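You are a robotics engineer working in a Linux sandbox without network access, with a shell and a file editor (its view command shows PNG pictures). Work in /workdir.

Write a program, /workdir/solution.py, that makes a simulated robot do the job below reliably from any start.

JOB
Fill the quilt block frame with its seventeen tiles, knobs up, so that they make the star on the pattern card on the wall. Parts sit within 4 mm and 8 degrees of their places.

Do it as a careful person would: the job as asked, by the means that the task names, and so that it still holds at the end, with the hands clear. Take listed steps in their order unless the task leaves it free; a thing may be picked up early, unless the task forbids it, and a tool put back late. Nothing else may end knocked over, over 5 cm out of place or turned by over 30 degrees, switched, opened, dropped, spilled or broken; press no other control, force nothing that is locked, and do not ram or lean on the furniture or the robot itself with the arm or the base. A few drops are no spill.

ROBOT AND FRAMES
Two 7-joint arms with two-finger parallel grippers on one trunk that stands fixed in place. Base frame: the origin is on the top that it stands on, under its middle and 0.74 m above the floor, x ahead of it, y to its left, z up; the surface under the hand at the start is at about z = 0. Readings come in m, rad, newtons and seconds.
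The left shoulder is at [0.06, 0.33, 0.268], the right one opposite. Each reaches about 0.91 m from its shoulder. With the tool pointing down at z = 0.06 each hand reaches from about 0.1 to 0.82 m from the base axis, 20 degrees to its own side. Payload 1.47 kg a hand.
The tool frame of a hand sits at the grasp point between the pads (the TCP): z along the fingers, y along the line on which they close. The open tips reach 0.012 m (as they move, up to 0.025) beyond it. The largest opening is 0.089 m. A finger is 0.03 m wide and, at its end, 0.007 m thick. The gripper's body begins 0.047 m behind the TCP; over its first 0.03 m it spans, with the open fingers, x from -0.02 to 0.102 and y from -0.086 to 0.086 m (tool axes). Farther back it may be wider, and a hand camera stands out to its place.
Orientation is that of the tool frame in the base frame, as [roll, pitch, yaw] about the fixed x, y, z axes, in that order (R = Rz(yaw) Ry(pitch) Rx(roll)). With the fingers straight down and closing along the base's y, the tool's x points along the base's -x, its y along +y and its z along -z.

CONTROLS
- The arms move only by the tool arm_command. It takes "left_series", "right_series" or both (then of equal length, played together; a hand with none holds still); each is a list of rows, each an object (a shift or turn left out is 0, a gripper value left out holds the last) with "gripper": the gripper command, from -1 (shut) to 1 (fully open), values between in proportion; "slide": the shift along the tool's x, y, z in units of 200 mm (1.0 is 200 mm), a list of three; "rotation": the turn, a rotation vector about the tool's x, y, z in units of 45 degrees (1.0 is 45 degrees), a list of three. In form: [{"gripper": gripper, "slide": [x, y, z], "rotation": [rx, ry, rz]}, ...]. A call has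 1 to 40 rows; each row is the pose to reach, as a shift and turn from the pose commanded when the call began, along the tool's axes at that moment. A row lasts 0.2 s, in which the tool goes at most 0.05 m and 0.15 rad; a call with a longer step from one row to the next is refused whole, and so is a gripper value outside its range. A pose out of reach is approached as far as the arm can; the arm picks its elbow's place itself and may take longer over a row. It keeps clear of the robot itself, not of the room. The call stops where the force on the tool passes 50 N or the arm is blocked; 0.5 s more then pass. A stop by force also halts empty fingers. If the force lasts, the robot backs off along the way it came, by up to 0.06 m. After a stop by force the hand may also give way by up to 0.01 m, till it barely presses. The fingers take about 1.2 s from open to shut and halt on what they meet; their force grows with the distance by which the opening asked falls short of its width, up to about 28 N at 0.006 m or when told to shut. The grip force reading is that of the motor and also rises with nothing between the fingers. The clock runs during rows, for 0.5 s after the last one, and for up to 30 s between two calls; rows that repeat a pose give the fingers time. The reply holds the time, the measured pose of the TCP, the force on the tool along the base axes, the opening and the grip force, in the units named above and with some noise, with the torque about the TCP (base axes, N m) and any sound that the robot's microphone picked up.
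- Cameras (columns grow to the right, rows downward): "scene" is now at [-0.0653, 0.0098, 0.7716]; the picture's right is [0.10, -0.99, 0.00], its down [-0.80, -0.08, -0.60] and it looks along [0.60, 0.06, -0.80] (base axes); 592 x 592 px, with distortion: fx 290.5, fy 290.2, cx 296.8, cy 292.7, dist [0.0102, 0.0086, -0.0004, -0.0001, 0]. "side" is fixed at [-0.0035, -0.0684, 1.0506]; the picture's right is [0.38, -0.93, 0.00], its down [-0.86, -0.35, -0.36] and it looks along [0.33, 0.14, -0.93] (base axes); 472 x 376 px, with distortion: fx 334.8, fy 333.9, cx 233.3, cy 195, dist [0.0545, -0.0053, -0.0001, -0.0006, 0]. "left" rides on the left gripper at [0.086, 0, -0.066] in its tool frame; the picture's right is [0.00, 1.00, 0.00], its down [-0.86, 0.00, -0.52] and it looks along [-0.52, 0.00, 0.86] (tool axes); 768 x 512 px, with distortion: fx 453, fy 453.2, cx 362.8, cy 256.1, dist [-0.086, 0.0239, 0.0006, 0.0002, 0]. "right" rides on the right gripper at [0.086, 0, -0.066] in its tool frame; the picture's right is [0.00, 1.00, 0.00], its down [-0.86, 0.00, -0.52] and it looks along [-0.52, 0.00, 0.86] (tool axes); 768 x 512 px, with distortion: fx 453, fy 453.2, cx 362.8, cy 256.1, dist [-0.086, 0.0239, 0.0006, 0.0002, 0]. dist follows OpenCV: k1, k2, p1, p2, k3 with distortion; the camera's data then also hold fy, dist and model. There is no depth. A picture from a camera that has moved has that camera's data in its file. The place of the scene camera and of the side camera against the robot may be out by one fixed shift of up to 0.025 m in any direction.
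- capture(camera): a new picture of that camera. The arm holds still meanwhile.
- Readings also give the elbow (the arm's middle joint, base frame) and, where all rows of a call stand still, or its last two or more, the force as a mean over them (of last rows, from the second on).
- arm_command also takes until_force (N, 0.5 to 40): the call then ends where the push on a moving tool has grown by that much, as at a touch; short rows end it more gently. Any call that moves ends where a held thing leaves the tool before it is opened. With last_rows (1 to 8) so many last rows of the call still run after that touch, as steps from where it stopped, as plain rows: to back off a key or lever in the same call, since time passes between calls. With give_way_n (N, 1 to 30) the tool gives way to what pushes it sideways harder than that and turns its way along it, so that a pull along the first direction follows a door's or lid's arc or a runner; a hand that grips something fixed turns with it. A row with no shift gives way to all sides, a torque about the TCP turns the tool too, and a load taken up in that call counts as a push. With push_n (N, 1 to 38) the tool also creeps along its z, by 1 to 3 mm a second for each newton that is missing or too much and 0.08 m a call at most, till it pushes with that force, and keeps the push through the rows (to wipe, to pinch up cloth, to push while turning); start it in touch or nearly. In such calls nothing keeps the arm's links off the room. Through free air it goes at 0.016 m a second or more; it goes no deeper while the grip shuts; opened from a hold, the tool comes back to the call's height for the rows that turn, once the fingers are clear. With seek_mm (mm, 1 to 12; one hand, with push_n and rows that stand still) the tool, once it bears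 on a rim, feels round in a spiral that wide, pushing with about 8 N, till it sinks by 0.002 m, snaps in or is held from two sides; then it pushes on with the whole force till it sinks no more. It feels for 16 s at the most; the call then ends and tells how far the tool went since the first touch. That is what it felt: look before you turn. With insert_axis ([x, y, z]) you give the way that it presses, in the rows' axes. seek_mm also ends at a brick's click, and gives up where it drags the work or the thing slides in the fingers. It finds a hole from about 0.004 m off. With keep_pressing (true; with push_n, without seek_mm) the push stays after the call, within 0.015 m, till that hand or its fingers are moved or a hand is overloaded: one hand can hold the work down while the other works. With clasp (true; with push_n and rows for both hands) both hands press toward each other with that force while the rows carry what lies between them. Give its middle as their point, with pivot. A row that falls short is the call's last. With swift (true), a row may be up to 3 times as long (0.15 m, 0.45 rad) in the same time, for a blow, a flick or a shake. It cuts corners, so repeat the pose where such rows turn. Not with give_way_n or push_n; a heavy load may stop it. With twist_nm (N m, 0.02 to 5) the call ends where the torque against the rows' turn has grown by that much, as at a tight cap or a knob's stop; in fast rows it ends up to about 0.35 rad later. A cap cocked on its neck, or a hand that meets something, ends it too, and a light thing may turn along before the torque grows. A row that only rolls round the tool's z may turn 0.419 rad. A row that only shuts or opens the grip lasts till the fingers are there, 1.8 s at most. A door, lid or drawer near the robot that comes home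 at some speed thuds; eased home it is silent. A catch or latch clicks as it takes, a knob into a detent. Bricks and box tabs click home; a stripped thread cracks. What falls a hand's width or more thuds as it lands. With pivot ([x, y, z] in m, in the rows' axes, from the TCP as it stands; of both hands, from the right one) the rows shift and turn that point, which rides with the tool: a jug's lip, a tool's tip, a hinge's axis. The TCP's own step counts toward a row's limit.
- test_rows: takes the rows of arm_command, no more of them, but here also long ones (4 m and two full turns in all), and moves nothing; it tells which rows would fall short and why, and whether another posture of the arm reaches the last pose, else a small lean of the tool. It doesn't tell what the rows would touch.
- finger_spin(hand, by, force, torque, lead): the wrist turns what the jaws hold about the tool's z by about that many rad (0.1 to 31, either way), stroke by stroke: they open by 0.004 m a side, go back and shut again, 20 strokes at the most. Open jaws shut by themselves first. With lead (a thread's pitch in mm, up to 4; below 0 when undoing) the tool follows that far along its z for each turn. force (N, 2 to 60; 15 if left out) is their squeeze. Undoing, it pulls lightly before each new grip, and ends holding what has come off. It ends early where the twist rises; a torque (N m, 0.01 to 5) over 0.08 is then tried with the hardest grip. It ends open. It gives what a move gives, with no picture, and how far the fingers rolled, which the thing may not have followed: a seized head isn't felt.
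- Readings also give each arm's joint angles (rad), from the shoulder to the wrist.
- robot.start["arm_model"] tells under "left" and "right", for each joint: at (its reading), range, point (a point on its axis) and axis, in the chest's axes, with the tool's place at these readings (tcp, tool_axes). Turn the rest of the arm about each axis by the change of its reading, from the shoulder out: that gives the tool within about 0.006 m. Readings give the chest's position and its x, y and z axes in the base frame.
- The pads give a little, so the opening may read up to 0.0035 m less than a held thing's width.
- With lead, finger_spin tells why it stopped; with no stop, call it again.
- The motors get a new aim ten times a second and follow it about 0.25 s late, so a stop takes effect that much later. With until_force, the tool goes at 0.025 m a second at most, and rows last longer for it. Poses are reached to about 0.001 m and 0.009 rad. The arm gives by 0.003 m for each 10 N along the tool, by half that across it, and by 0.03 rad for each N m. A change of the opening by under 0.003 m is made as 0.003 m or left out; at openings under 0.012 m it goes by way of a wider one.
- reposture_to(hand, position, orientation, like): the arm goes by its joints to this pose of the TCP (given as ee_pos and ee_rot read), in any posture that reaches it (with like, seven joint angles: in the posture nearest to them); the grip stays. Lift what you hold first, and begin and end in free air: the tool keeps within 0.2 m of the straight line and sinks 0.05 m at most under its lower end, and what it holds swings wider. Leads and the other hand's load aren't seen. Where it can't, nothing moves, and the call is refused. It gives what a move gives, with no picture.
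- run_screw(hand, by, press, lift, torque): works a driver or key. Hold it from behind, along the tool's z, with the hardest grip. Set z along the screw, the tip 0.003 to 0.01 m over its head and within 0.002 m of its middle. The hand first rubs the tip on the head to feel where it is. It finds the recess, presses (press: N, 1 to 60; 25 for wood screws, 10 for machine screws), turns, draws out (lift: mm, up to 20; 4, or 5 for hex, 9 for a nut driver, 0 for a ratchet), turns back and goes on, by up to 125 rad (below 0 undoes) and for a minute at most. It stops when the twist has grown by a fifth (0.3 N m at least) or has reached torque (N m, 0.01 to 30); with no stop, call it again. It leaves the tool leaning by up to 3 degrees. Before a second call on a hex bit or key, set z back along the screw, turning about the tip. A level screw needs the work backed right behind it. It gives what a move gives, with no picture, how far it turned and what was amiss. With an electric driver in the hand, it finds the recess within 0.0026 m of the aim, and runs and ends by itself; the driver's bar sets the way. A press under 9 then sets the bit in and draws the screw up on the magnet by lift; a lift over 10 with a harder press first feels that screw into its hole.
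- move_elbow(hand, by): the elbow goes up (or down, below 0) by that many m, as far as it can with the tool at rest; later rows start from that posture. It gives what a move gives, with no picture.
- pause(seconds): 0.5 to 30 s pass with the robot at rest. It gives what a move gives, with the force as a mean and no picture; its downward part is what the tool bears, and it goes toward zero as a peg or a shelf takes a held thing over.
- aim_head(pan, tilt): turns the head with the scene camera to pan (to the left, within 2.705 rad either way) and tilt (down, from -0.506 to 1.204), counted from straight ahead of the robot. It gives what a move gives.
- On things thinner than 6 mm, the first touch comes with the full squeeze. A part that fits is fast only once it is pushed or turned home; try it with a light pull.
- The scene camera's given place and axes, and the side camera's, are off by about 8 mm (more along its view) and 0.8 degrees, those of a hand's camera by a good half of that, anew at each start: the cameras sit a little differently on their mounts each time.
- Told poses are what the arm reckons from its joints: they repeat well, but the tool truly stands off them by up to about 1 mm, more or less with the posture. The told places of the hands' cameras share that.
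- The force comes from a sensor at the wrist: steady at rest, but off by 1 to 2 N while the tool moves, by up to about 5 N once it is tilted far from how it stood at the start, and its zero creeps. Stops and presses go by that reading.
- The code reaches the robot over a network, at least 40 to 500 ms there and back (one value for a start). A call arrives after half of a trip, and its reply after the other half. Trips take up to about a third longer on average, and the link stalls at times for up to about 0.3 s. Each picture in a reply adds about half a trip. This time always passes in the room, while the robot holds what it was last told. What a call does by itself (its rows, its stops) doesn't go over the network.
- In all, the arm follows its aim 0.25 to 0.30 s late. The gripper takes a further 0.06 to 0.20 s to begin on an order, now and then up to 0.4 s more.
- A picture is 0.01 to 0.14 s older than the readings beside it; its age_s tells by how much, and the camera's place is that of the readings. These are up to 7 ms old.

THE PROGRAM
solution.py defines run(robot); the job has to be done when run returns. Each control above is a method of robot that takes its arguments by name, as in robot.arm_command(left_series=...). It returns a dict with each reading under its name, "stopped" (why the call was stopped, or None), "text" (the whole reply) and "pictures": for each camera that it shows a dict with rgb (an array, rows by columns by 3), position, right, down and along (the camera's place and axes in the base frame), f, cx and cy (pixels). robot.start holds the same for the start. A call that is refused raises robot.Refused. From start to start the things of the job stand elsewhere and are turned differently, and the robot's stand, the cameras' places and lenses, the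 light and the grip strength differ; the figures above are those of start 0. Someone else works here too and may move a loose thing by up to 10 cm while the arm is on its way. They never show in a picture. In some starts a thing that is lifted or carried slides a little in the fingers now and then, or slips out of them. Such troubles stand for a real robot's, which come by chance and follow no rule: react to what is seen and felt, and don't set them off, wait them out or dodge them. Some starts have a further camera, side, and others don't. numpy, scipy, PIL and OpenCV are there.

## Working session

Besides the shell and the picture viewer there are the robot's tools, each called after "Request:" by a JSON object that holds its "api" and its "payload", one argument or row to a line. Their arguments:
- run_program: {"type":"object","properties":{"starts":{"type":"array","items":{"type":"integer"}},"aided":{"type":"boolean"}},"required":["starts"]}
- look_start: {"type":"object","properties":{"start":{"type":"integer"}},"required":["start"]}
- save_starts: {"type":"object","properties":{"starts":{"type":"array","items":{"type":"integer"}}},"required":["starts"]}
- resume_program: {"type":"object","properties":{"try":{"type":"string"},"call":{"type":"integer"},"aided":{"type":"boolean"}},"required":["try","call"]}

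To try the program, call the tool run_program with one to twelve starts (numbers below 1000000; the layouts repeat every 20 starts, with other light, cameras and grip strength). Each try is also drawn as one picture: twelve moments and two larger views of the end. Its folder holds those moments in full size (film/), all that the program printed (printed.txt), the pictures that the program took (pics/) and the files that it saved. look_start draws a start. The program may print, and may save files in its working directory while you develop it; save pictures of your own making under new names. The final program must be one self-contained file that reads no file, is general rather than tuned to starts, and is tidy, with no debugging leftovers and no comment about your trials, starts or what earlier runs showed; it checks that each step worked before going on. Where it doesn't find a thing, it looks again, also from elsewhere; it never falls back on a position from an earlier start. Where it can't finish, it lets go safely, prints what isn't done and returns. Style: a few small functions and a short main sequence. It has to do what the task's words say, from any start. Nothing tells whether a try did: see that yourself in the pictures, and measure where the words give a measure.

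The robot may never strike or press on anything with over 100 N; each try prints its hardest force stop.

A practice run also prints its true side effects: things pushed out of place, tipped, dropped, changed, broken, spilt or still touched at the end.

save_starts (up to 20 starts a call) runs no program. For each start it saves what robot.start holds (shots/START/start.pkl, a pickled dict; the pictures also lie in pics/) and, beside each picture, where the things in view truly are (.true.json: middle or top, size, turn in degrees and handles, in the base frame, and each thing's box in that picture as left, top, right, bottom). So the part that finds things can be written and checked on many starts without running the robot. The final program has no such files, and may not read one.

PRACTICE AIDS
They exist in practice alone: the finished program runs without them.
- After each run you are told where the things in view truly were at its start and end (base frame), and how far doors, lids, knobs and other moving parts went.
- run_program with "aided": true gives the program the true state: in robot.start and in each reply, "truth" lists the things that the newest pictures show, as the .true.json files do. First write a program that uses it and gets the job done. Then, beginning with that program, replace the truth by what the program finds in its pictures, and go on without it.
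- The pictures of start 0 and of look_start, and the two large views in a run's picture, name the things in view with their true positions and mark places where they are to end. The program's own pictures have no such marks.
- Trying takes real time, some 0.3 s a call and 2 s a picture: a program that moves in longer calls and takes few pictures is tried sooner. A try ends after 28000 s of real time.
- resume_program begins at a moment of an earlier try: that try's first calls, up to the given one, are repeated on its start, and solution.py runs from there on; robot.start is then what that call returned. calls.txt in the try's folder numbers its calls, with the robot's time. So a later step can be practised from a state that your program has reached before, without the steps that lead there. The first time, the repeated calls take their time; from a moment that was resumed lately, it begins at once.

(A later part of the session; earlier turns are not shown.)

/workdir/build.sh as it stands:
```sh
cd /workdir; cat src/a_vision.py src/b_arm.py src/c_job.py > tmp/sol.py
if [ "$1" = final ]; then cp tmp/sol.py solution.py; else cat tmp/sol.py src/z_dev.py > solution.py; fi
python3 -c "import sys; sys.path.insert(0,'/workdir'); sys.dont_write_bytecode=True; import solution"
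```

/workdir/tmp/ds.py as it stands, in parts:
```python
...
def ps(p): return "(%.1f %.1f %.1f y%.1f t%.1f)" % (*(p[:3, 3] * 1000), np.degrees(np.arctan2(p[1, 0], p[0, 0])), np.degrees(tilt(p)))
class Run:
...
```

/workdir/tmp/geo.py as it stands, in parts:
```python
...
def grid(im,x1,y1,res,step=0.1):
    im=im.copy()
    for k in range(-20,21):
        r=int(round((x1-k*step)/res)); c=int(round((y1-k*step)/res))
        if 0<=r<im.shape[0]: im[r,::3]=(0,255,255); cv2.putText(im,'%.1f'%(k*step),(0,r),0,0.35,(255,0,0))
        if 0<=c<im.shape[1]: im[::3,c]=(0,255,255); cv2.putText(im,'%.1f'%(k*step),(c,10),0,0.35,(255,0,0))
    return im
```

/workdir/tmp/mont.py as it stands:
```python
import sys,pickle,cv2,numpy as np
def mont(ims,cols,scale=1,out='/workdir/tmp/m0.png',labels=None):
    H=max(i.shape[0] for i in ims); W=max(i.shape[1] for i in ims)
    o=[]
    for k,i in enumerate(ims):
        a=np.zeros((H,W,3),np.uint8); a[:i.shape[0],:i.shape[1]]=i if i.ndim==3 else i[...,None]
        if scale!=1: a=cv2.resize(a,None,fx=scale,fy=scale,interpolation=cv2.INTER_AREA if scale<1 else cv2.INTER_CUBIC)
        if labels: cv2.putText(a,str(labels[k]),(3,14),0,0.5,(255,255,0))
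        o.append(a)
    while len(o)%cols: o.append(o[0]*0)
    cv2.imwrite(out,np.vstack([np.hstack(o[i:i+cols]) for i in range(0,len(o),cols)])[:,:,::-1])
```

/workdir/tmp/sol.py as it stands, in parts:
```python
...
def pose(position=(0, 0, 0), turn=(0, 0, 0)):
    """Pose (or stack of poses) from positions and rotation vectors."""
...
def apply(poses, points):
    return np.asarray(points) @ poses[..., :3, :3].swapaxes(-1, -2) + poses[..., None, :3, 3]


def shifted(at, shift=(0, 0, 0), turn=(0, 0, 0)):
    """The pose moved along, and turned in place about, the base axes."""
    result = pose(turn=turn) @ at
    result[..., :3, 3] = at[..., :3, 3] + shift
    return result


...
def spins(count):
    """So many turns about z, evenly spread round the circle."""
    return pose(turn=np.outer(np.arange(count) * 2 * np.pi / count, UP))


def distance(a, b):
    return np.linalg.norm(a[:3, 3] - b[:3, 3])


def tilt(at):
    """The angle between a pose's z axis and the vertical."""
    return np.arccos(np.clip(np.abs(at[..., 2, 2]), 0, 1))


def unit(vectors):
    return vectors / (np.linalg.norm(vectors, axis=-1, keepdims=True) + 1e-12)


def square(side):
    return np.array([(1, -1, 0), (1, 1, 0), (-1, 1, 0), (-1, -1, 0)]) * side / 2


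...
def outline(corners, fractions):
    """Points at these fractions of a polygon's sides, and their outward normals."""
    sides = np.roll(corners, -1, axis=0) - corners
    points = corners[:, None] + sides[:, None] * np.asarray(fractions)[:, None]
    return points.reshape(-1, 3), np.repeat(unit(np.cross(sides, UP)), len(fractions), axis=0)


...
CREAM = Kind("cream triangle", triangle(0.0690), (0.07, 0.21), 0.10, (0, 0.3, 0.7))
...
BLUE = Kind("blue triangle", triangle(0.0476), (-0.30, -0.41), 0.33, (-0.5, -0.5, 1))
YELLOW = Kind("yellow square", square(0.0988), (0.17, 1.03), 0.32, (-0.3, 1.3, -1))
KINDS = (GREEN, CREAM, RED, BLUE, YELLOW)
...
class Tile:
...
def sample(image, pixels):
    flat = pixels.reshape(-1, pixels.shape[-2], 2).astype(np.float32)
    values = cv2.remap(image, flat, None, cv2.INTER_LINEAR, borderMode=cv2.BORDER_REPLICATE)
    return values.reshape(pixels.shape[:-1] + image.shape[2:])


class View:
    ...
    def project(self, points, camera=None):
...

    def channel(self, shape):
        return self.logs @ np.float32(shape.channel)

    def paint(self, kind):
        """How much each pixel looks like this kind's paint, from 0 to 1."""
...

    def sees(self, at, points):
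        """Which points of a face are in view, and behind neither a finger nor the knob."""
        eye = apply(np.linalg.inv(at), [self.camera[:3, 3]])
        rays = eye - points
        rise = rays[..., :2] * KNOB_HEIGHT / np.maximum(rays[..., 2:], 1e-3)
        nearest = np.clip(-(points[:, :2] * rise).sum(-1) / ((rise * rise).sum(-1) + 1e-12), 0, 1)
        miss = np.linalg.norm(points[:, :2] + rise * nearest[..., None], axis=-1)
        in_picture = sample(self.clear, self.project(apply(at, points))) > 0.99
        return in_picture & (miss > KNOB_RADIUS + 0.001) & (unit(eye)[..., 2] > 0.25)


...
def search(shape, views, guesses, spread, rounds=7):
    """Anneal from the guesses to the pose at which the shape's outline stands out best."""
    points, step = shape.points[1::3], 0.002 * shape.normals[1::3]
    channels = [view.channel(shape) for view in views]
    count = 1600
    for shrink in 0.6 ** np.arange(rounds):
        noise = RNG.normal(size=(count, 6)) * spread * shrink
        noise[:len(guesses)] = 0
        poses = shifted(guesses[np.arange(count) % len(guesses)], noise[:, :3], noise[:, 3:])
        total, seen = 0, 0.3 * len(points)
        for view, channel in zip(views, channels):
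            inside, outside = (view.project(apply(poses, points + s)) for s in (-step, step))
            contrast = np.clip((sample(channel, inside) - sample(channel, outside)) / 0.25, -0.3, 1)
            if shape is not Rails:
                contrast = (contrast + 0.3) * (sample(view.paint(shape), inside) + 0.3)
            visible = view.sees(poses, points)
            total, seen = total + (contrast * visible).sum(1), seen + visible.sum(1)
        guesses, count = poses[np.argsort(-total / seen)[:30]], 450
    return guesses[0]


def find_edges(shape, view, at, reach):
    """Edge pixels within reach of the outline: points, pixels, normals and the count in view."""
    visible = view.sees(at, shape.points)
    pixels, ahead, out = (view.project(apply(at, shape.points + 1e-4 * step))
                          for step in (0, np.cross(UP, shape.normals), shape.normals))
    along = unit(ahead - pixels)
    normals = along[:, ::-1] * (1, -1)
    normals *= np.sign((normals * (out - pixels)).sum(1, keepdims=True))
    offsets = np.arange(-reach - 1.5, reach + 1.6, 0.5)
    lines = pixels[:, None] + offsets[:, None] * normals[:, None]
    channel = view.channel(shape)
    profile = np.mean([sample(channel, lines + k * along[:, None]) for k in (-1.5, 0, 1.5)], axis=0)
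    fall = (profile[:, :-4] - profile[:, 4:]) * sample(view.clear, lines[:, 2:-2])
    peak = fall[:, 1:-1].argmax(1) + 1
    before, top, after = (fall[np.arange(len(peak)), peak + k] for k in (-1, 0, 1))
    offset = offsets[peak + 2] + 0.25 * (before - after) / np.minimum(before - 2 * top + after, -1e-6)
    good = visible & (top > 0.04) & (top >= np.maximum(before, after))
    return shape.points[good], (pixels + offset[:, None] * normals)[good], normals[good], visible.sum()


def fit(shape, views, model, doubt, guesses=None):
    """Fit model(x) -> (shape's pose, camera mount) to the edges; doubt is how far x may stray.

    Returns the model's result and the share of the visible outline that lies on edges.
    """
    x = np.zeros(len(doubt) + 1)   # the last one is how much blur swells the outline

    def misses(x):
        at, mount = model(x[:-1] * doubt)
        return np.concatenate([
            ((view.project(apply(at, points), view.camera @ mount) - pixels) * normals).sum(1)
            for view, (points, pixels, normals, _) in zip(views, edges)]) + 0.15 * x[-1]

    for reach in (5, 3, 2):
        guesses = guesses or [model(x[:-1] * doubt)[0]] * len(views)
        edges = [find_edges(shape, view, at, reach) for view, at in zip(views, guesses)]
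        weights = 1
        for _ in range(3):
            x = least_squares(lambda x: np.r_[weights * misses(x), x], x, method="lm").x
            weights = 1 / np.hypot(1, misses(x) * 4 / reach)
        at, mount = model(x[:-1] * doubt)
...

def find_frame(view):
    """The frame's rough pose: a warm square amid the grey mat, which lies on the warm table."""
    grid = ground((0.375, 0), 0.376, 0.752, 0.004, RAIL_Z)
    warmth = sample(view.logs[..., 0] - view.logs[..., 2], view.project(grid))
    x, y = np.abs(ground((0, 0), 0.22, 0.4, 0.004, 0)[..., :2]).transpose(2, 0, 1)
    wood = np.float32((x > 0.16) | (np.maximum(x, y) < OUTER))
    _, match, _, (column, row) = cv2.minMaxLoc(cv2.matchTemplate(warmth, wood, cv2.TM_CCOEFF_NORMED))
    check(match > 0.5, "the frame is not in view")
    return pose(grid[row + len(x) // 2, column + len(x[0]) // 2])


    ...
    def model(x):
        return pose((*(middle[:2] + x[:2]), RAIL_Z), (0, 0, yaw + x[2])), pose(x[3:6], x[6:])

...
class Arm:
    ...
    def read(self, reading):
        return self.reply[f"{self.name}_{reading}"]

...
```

View /workdir/tmp/m0.png

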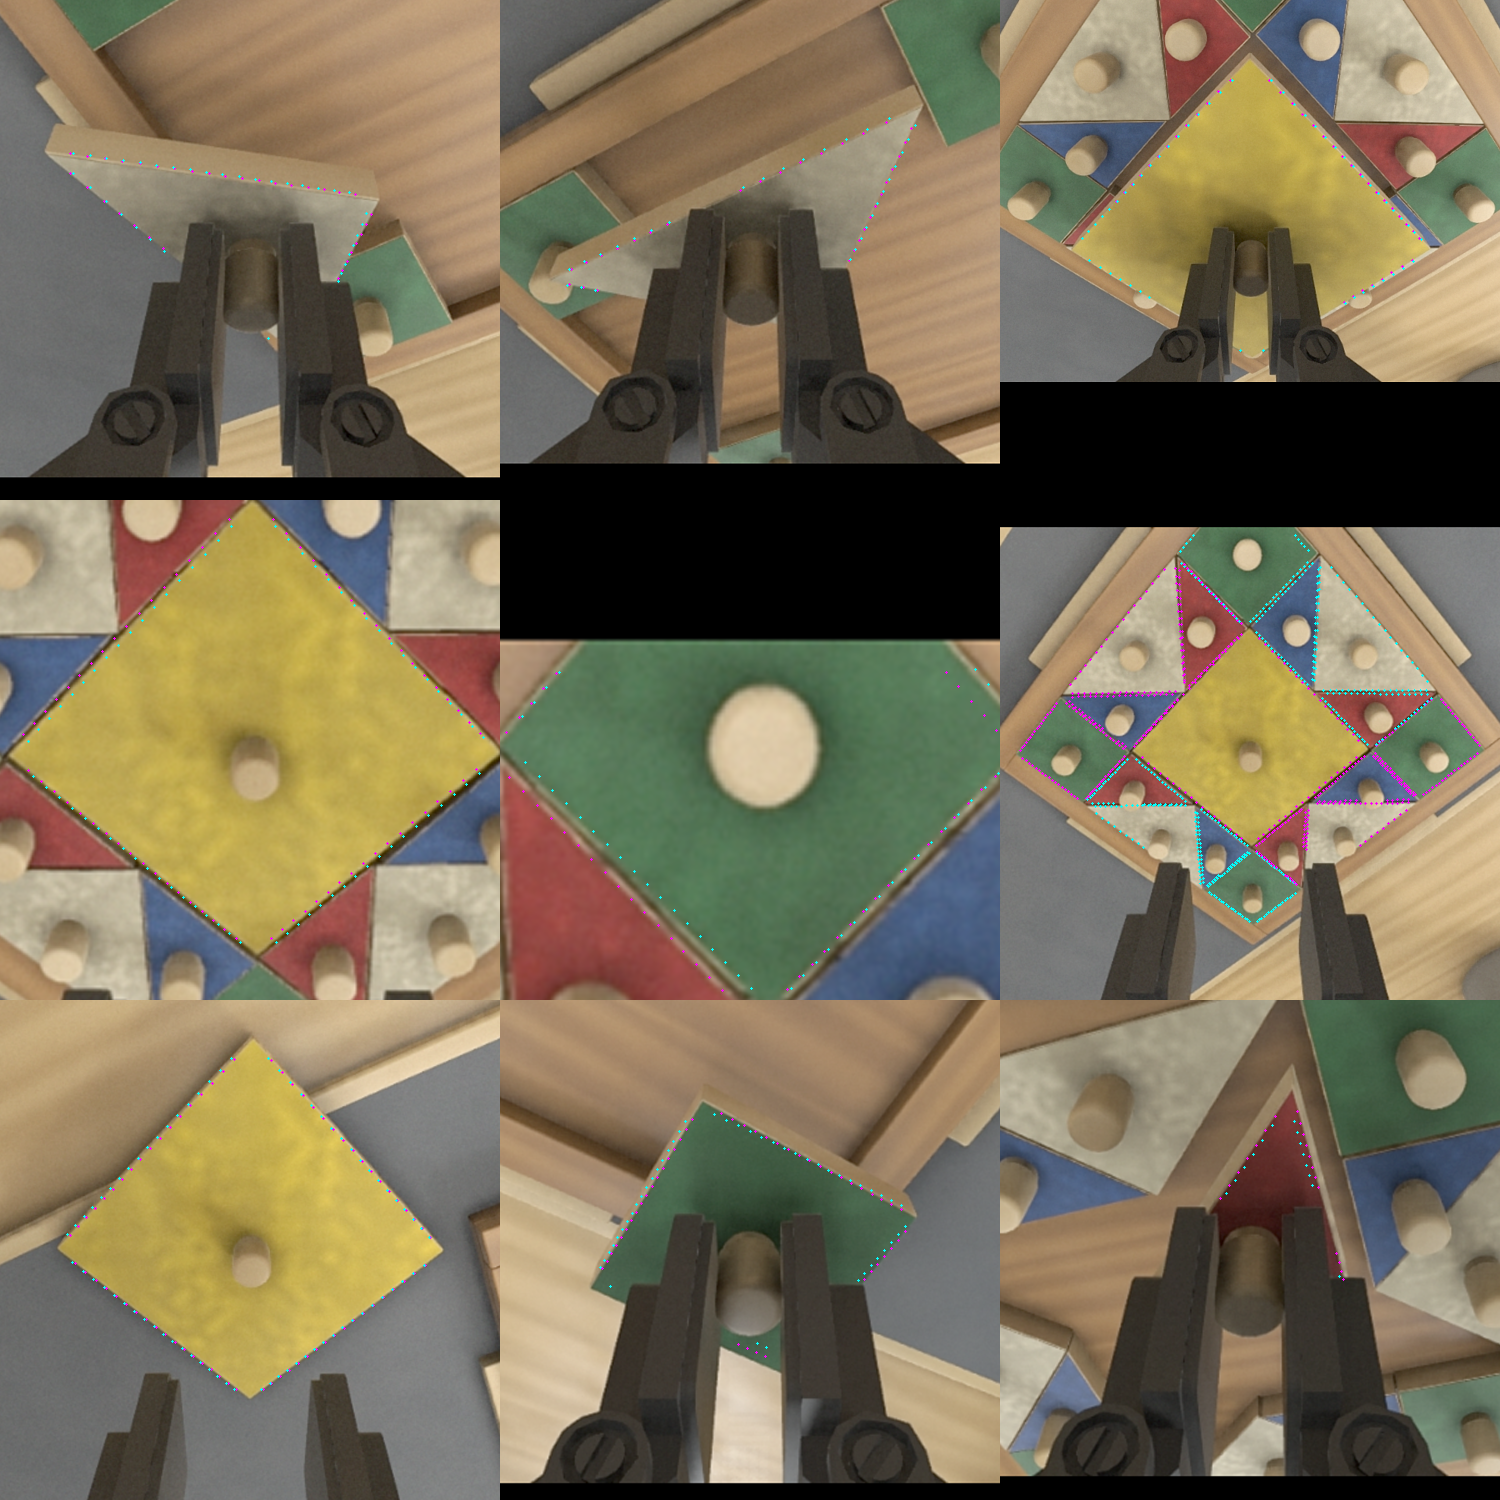

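```bash
cd /workdir && python3 - <<'E'
s=open('src/a_vision.py').read()
a=s.index('def find_edges'); b=s.index('def find_frame')
s=s[:a]+'''def find_edges(shape, view, at, reach):
    """Edges within reach of the outline: its points, their pixels and normals, and the count in view.

    Reach and normals are scaled by how far a sound edge may lie off, given blur and unpainted rims.
    """
    slack = np.hypot(1, 0.0005 * view.picture["f"] / distance(view.camera, at))
    visible = view.sees(at, shape.points)
    pixels, ahead, out = (view.project(apply(at, shape.points + 1e-4 * step))
                          for step in (0, np.cross(UP, shape.normals), shape.normals))
    along = unit(ahead - pixels)
    normals = along[:, ::-1] * (1, -1)
    normals *= np.sign((normals * (out - pixels)).sum(1, keepdims=True))
    offsets = np.arange(-reach * slack - 1.5, reach * slack + 1.6, 0.5)
    lines = pixels[:, None] + offsets[:, None] * normals[:, None]
    profile = np.mean([sample(view.logs, lines + k * along[:, None]) for k in (-1.5, 0, 1.5)], 0) @ shape.channel
    fall = (profile[:, :-4] - profile[:, 4:]) * sample(view.clear, lines[:, 2:-2])
    peak = fall[:, 1:-1].argmax(1) + 1
    before, top, after = (fall[np.arange(len(peak)), peak + k] for k in (-1, 0, 1))
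    offset = offsets[peak + 2] + 0.25 * (before - after) / np.minimum(before - 2 * top + after, -1e-6)
    good = visible & (top > 0.04) & (top >= np.maximum(before, after))
    return shape.points[good], (pixels + offset[:, None] * normals)[good], normals[good] / slack, visible.sum()


def fit(shape, views, model, doubt, guesses):
    """Fit model(x) -> (shape's pose, camera mount) to the edges; doubt is how far x may stray.

    Returns the model's result and the share of the visible outline that lies on edges.
    """
    x = np.zeros(len(doubt) + 1)   # the last one is how much blur swells the outline

    def misses(x):
        at, mount = model(x[:-1] * doubt)
        return np.concatenate([
            ((view.project(apply(at, points), view.camera @ mount) - pixels) * normals).sum(1)
            for view, (points, pixels, normals, _) in zip(views, edges)]) + 0.15 * x[-1]

    for reach in (4, 2.5, 1.5):
        edges = [find_edges(shape, view, at, reach) for view, at in zip(views, guesses)]
        weights = 1
        for _ in range(3):
            x = least_squares(lambda x: np.r_[weights * misses(x), x], x, method="lm").x
            weights = 1 / np.hypot(1, misses(x) * 3 / reach)
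        at, mount = model(x[:-1] * doubt)
        guesses = [view.camera @ np.linalg.inv(view.camera @ mount) @ at for view in views]
    return at, mount, (np.abs(misses(x)) < 1).sum() / max(sum(edge[3] for edge in edges), 12)


def refine(tile, views, doubt, guess=None):
    """The tile fitted to the edges near the guess, and how well the views bear it out, from 0 to 1."""
    at, _, share = fit(tile.kind, views, lambda x: (shifted(tile.pose, x[:3], x[3:]), np.eye(4)), doubt,
                       [tile.pose if guess is None else guess] * len(views))
    inside = tile.kind.points - 0.003 * tile.kind.normals
    paint = np.concatenate([sample(view.paint(tile.kind), view.project(apply(at, inside)))[view.sees(at, inside)]
                            for view in views])
    return Tile(tile.kind, at), share * min(1, 1.5 * paint.sum() / max(len(paint), 1))


def resting_turns(kind, tipped):
    """Rough turns in which a tile rests: knob up, or tipped onto each of its sides."""
    sides = outline(kind.corners, [0.5])[1][::kind.symmetry]
    return [spins(24) @ pose(turn=lean) for lean in (1.7 * np.cross(UP, sides) if tipped else [0 * UP])]


def painted_spots(kind, views, grid):
    """Yield the spots of the grid that show this kind's paint, the plainest first."""
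    pixels = [view.project(grid) for view in views]
    cover = sum(sample(view.clear, at) for view, at in zip(views, pixels))
    fresh = np.ones(grid.shape[:2], bool)
    for _ in range(8):
        paint = [cv2.blur(sample(view.paint(kind), at), (5, 5)) for view, at in zip(views, pixels)]
        blobs = np.max(paint, axis=0) if kind is not CREAM else sum(paint) / np.maximum(cover, 1)
        blobs = cv2.GaussianBlur(blobs, (0, 0), kind.radius / 0.012) * fresh
        if blobs.max() > 0.3:
            spot = grid.reshape(-1, 3)[blobs.argmax()]
            fresh &= np.linalg.norm(grid - spot, axis=2) > 0.5 * kind.radius
            yield spot


def find_tiles(kind, views, grid):
    """Yield the tiles of this kind that the views show over the grid, those with the knob up first."""
    for tipped in (False, True):
        for spot in painted_spots(kind, views, grid):
            near = sorted(views, key=lambda view: -sample(view.paint(kind), view.project(spot + kind.points / 2)).sum())[:3]
            fits = [refine(Tile(kind, search(kind, near, pose(spot) @ turns, 2 * ROUGH)), near, ROUGH)
                    for turns in resting_turns(kind, tipped)]
            tile, support = max(fits, key=lambda found: found[1])
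            if support > 0.7:
                for view in views:
                    view.strike_out(tile)
                yield tile


'''+s[b:]
s=s.replace('''    def channel(self, shape):
        return self.logs @ np.float32(shape.channel)

''','')
s=s.replace("channels = [view.channel(shape) for view in views]","channels = [view.logs @ np.float32(shape.channel) for view in views]")
s=s.replace('''    def sees(self''','''    def strike_out(self, tile):
        """Take no more notice of this tile's paint."""
        corners = self.project(apply(tile.pose, 1.15 * tile.kind.corners))
        cv2.fillConvexPoly(self.paint(tile.kind), np.int32(corners), 0)

    def sees(self''')
s=s.replace('''UP = np''','''ROUGH = np.array([0.004, 0.004, 0.003, 0.1, 0.1, 0.1])   # doubt in a pose: shifts, then turns
UP = np''')
s=s.replace("(0.17, 1.03), 0.32, (-0.3, 1.3, -1))","(0.17, 1.03), 0.32, (-0.5, 1.8, -0.9))")
s=s.replace("square(0.0988)","square(0.0980)")
open('src/a_vision.py','w').write(s)
E
sh build.sh; cat > tmp/t6.py <<'E'
from ds import *
import sol
R=Run(sys.argv[1])
# outline offset (mm) of single hover views with z and tilt held
res={}
for n,l in enumerate(R.L):
    for k,a,b,s,ns,d in l['fits'][:1]:
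        if len(ns)==1 and l['w']>.02 and l['tool'][2,3]<.16 and tilt(a)<.05 and a[2,3]<.022:
            v=R.view(n); K=KINDS[k]; p=pose((*b[:2,3],.0185),UP*np.arctan2(b[1,0],b[0,0]))
            t,s=refine(Tile(K,p),[v],np.array((.003,.003,1e-5,1e-4,1e-4,.1)))
            P,px,N,_=find_edges(K,v,t.pose,2); N=unit(N)
            m=((px-v.project(apply(t.pose,P)))*N).sum(1)*distance(v.camera,t.pose)/v.picture['f']*1000
            print(n,K.name[:5],'%.2f'%s,'swell mm %.2f sd %.2f'%(np.median(m),m.std()),ps(t.pose),ps(a))
E
cd tmp; python3 t6.py 007_start0; grep -A1 "stopped in row" ../runs/007_start0/out.txt | grep -v "^--" | sed 's/\[[^]]*\] F/F/' | cut -c1-100 | sed -n '1,10p;25,44p'
```

```text
24 green 1.00 swell mm 0.01 sd 0.06 (237.8 -190.0 18.5 y89.9 t0.0) (238.2 -190.0 18.9 y89.8 t0.3)
27 green 1.00 swell mm 0.02 sd 0.15 (475.2 -190.6 18.5 y-0.1 t0.0) (475.0 -190.3 18.9 y-0.1 t0.4)
30 green 1.00 swell mm 0.04 sd 0.13 (219.2 -388.8 18.5 y43.5 t0.0) (218.9 -389.2 18.5 y43.3 t0.2)
33 green 1.00 swell mm 0.04 sd 0.11 (420.4 -433.6 18.5 y58.9 t0.0) (420.4 -433.4 18.3 y58.7 t0.4)
36 cream 1.00 swell mm 0.19 sd 0.05 (330.0 214.9 18.5 y-0.1 t0.0) (329.9 214.8 18.3 y-0.0 t0.3)
39 cream 1.00 swell mm 0.23 sd 0.07 (203.5 192.8 18.5 y15.0 t0.0) (203.1 193.1 18.6 y15.0 t0.1)
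58 cream 1.00 swell mm 0.22 sd 0.05 (319.7 220.5 18.5 y93.2 t0.0) (319.9 220.4 18.7 y93.1 t0.5)
61 cream 1.00 swell mm 0.17 sd 0.03 (365.0 354.0 18.5 y-106.8 t0.0) (365.4 354.0 19.0 y-106.8 t0.6)
67 blue  1.00 swell mm -0.14 sd 0.06 (315.3 -185.7 18.5 y44.9 t0.0) (315.1 -185.4 18.6 y44.6 t1.2)
70 blue  1.00 swell mm -0.11 sd 0.09 (506.8 -299.5 18.5 y-26.4 t0.0) (507.6 -299.5 18.3 y-26.0 t1.2)
73 blue  1.00 swell mm -0.14 sd 0.06 (319.1 -380.0 18.5 y-44.7 t0.0) (319.0 -380.3 19.2 y-45.1 t1.8)
76 blue  0.98 swell mm -0.07 sd 0.18 (404.3 450.3 18.5 y58.1 t0.0) (404.3 451.0 19.4 y57.8 t1.4)
79 red t 1.00 swell mm -0.13 sd 0.05 (405.3 -191.0 18.5 y135.0 t0.0) (405.1 -190.3 19.7 y134.9 t1.7)
82 red t 1.00 swell mm -0.20 sd 0.05 (278.0 -283.7 18.5 y6.5 t0.0) (278.0 -284.0 19.3 y6.5 t1.5)
86 red t 1.00 swell mm -0.16 sd 0.09 (404.8 -350.4 18.5 y-44.9 t0.0) (405.3 -350.4 19.0 y-44.8 t0.9)
90 red t 1.00 swell mm -0.20 sd 0.11 (518.7 324.7 18.5 y-164.8 t0.0) (518.4 324.4 19.7 y-164.5 t1.5)
106 yello 0.97 swell mm 0.56 sd 0.17 (481.2 192.6 18.5 y-70.0 t0.0) (481.6 193.3 19.4 y-70.2 t0.3)
  91     cmd17 r (412.3 72.0 55.2 y44.6 t0.9) F [-0.3, 0.0, 1.1] w 0.0127 clk 103.5 stopped in row 1
  93     cmd4 r (415.7 76.1 55.4 y44.6 t1.1) F [-1.2, -1.9, 0.3] w 0.0127 clk 104.9  
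 115     cmd17 r (269.1 71.8 52.0 y90.0 t1.1) F [0.0, -0.2, 0.4] w 0.0127 clk 128.9 stopped in row 1
 117     cmd4 r (265.1 76.4 53.1 y89.9 t1.2) F [2.4, -1.5, 0.5] w 0.0127 clk 130.3  
 142     cmd17 r (268.6 -71.4 59.1 y30.8 t4.2) F [0.4, -0.2, 0.2] w 0.0127 clk 155.8 stopped in row 
 144     cmd4 r (264.1 -76.3 60.7 y30.9 t4.3) F [2.0, 1.6, 0.5] w 0.0127 clk 157.2  
 168     cmd17 r (410.3 -72.2 52.7 y30.0 t1.2) F [0.2, 0.1, 0.7] w 0.0127 clk 181.4 stopped in row 1
 170     cmd4 r (414.9 -76.2 53.6 y30.0 t1.3) F [-1.3, 2.8, 0.2] w 0.0127 clk 182.8  
 193     cmd17 l (420.2 -2.6 54.4 y-31.0 t1.7) F [0.0, 0.4, 0.1] w 0.0127 clk 207.4 stopped in row 1
 194     cmd3 l (425.1 -2.1 55.3 y-31.0 t1.6) F [-1.1, -0.1, -0.4] w 0.0127 clk 208.6  
 334     cmd3 l (256.3 -0.9 56.2 y-60.0 t0.3) F [2.1, -0.4, 0.2] w 0.0127 clk 358.7  
 363     cmd17 l (337.5 -79.7 59.7 y-163.1 t11.3) F [0.7, 0.4, -0.4] w 0.0127 clk 387.8 stopped in r
 364     cmd3 l (337.2 -84.4 60.7 y-163.1 t11.3) F [0.8, 0.6, -1.0] w 0.0127 clk 389.0  
 389     cmd17 r (403.8 32.0 51.9 y-15.5 t0.3) F [0.3, 0.1, 0.9] w 0.0127 clk 417.2 stopped in row 1
 390     cmd3 r (407.2 33.6 53.0 y-15.4 t0.4) F [-0.5, 0.1, 0.9] w 0.0127 clk 418.4  
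 412     cmd17 r (308.4 63.2 52.4 y59.9 t0.7) F [0.7, -0.2, 1.1] w 0.0127 clk 442.9 stopped in row 1
 413     cmd3 r (305.5 67.0 53.2 y59.9 t0.7) F [0.8, 0.3, 0.4] w 0.0127 clk 444.2  
 440     cmd17 r (276.3 -31.4 53.1 y119.7 t0.9) F [0.8, 0.4, 0.2] w 0.0127 clk 472.6 stopped in row 
 441     cmd3 r (272.6 -34.0 54.4 y119.7 t0.9) F [2.6, 1.2, 0.1] w 0.0127 clk 473.8  
 468     cmd17 l (370.5 -64.6 53.8 y-120.1 t1.1) F [0.6, 1.2, 0.0] w 0.0127 clk 504.1 stopped in row
 469     cmd3 l (373.3 -68.0 55.0 y-120.0 t1.1) F [1.0, 1.4, 0.2] w 0.0127 clk 505.3  
 493     cmd17 r (401.7 -31.1 54.6 y-14.6 t1.1) F [0.3, -0.1, 1.0] w 0.0127 clk 534.0 stopped in row
 494     cmd3 r (405.6 -33.1 55.6 y-14.6 t1.1) F [0.8, 0.1, 0.3] w 0.0127 clk 535.2  
 519     cmd16 r (371.9 64.3 53.2 y77.6 t0.5) F [0.5, -0.1, 1.5] w 0.0127 clk 562.0 stopped in row 1
 520     cmd3 r (373.5 67.7 53.8 y77.6 t0.4) F [0.5, 0.1, 0.1] w 0.0127 clk 563.3  
 548     cmd17 r (276.9 30.8 51.9 y-14.6 t0.6) F [0.6, 0.4, 1.1] w 0.0127 clk 593.6 stopped in row 1
 549     cmd3 r (272.4 32.9 52.7 y-14.6 t0.6) F [0.8, 0.2, 0.1] w 0.0127 clk 594.8  
 581     cmd17 l (308.8 -64.0 52.4 y30.0 t0.1) F [0.3, 1.0, 0.6] w 0.0127 clk 630.0 stopped in row 1
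 582     cmd3 l (306.3 -68.2 53.4 y30.0 t0.1) F [0.2, 0.9, -0.2] w 0.0127 clk 631.2  
 643     cmd17 l (340.1 -0.7 53.7 y-45.4 t0.2) F [0.4, 0.6, 0.2] w 0.0127 clk 697.6 stopped in row 1
```

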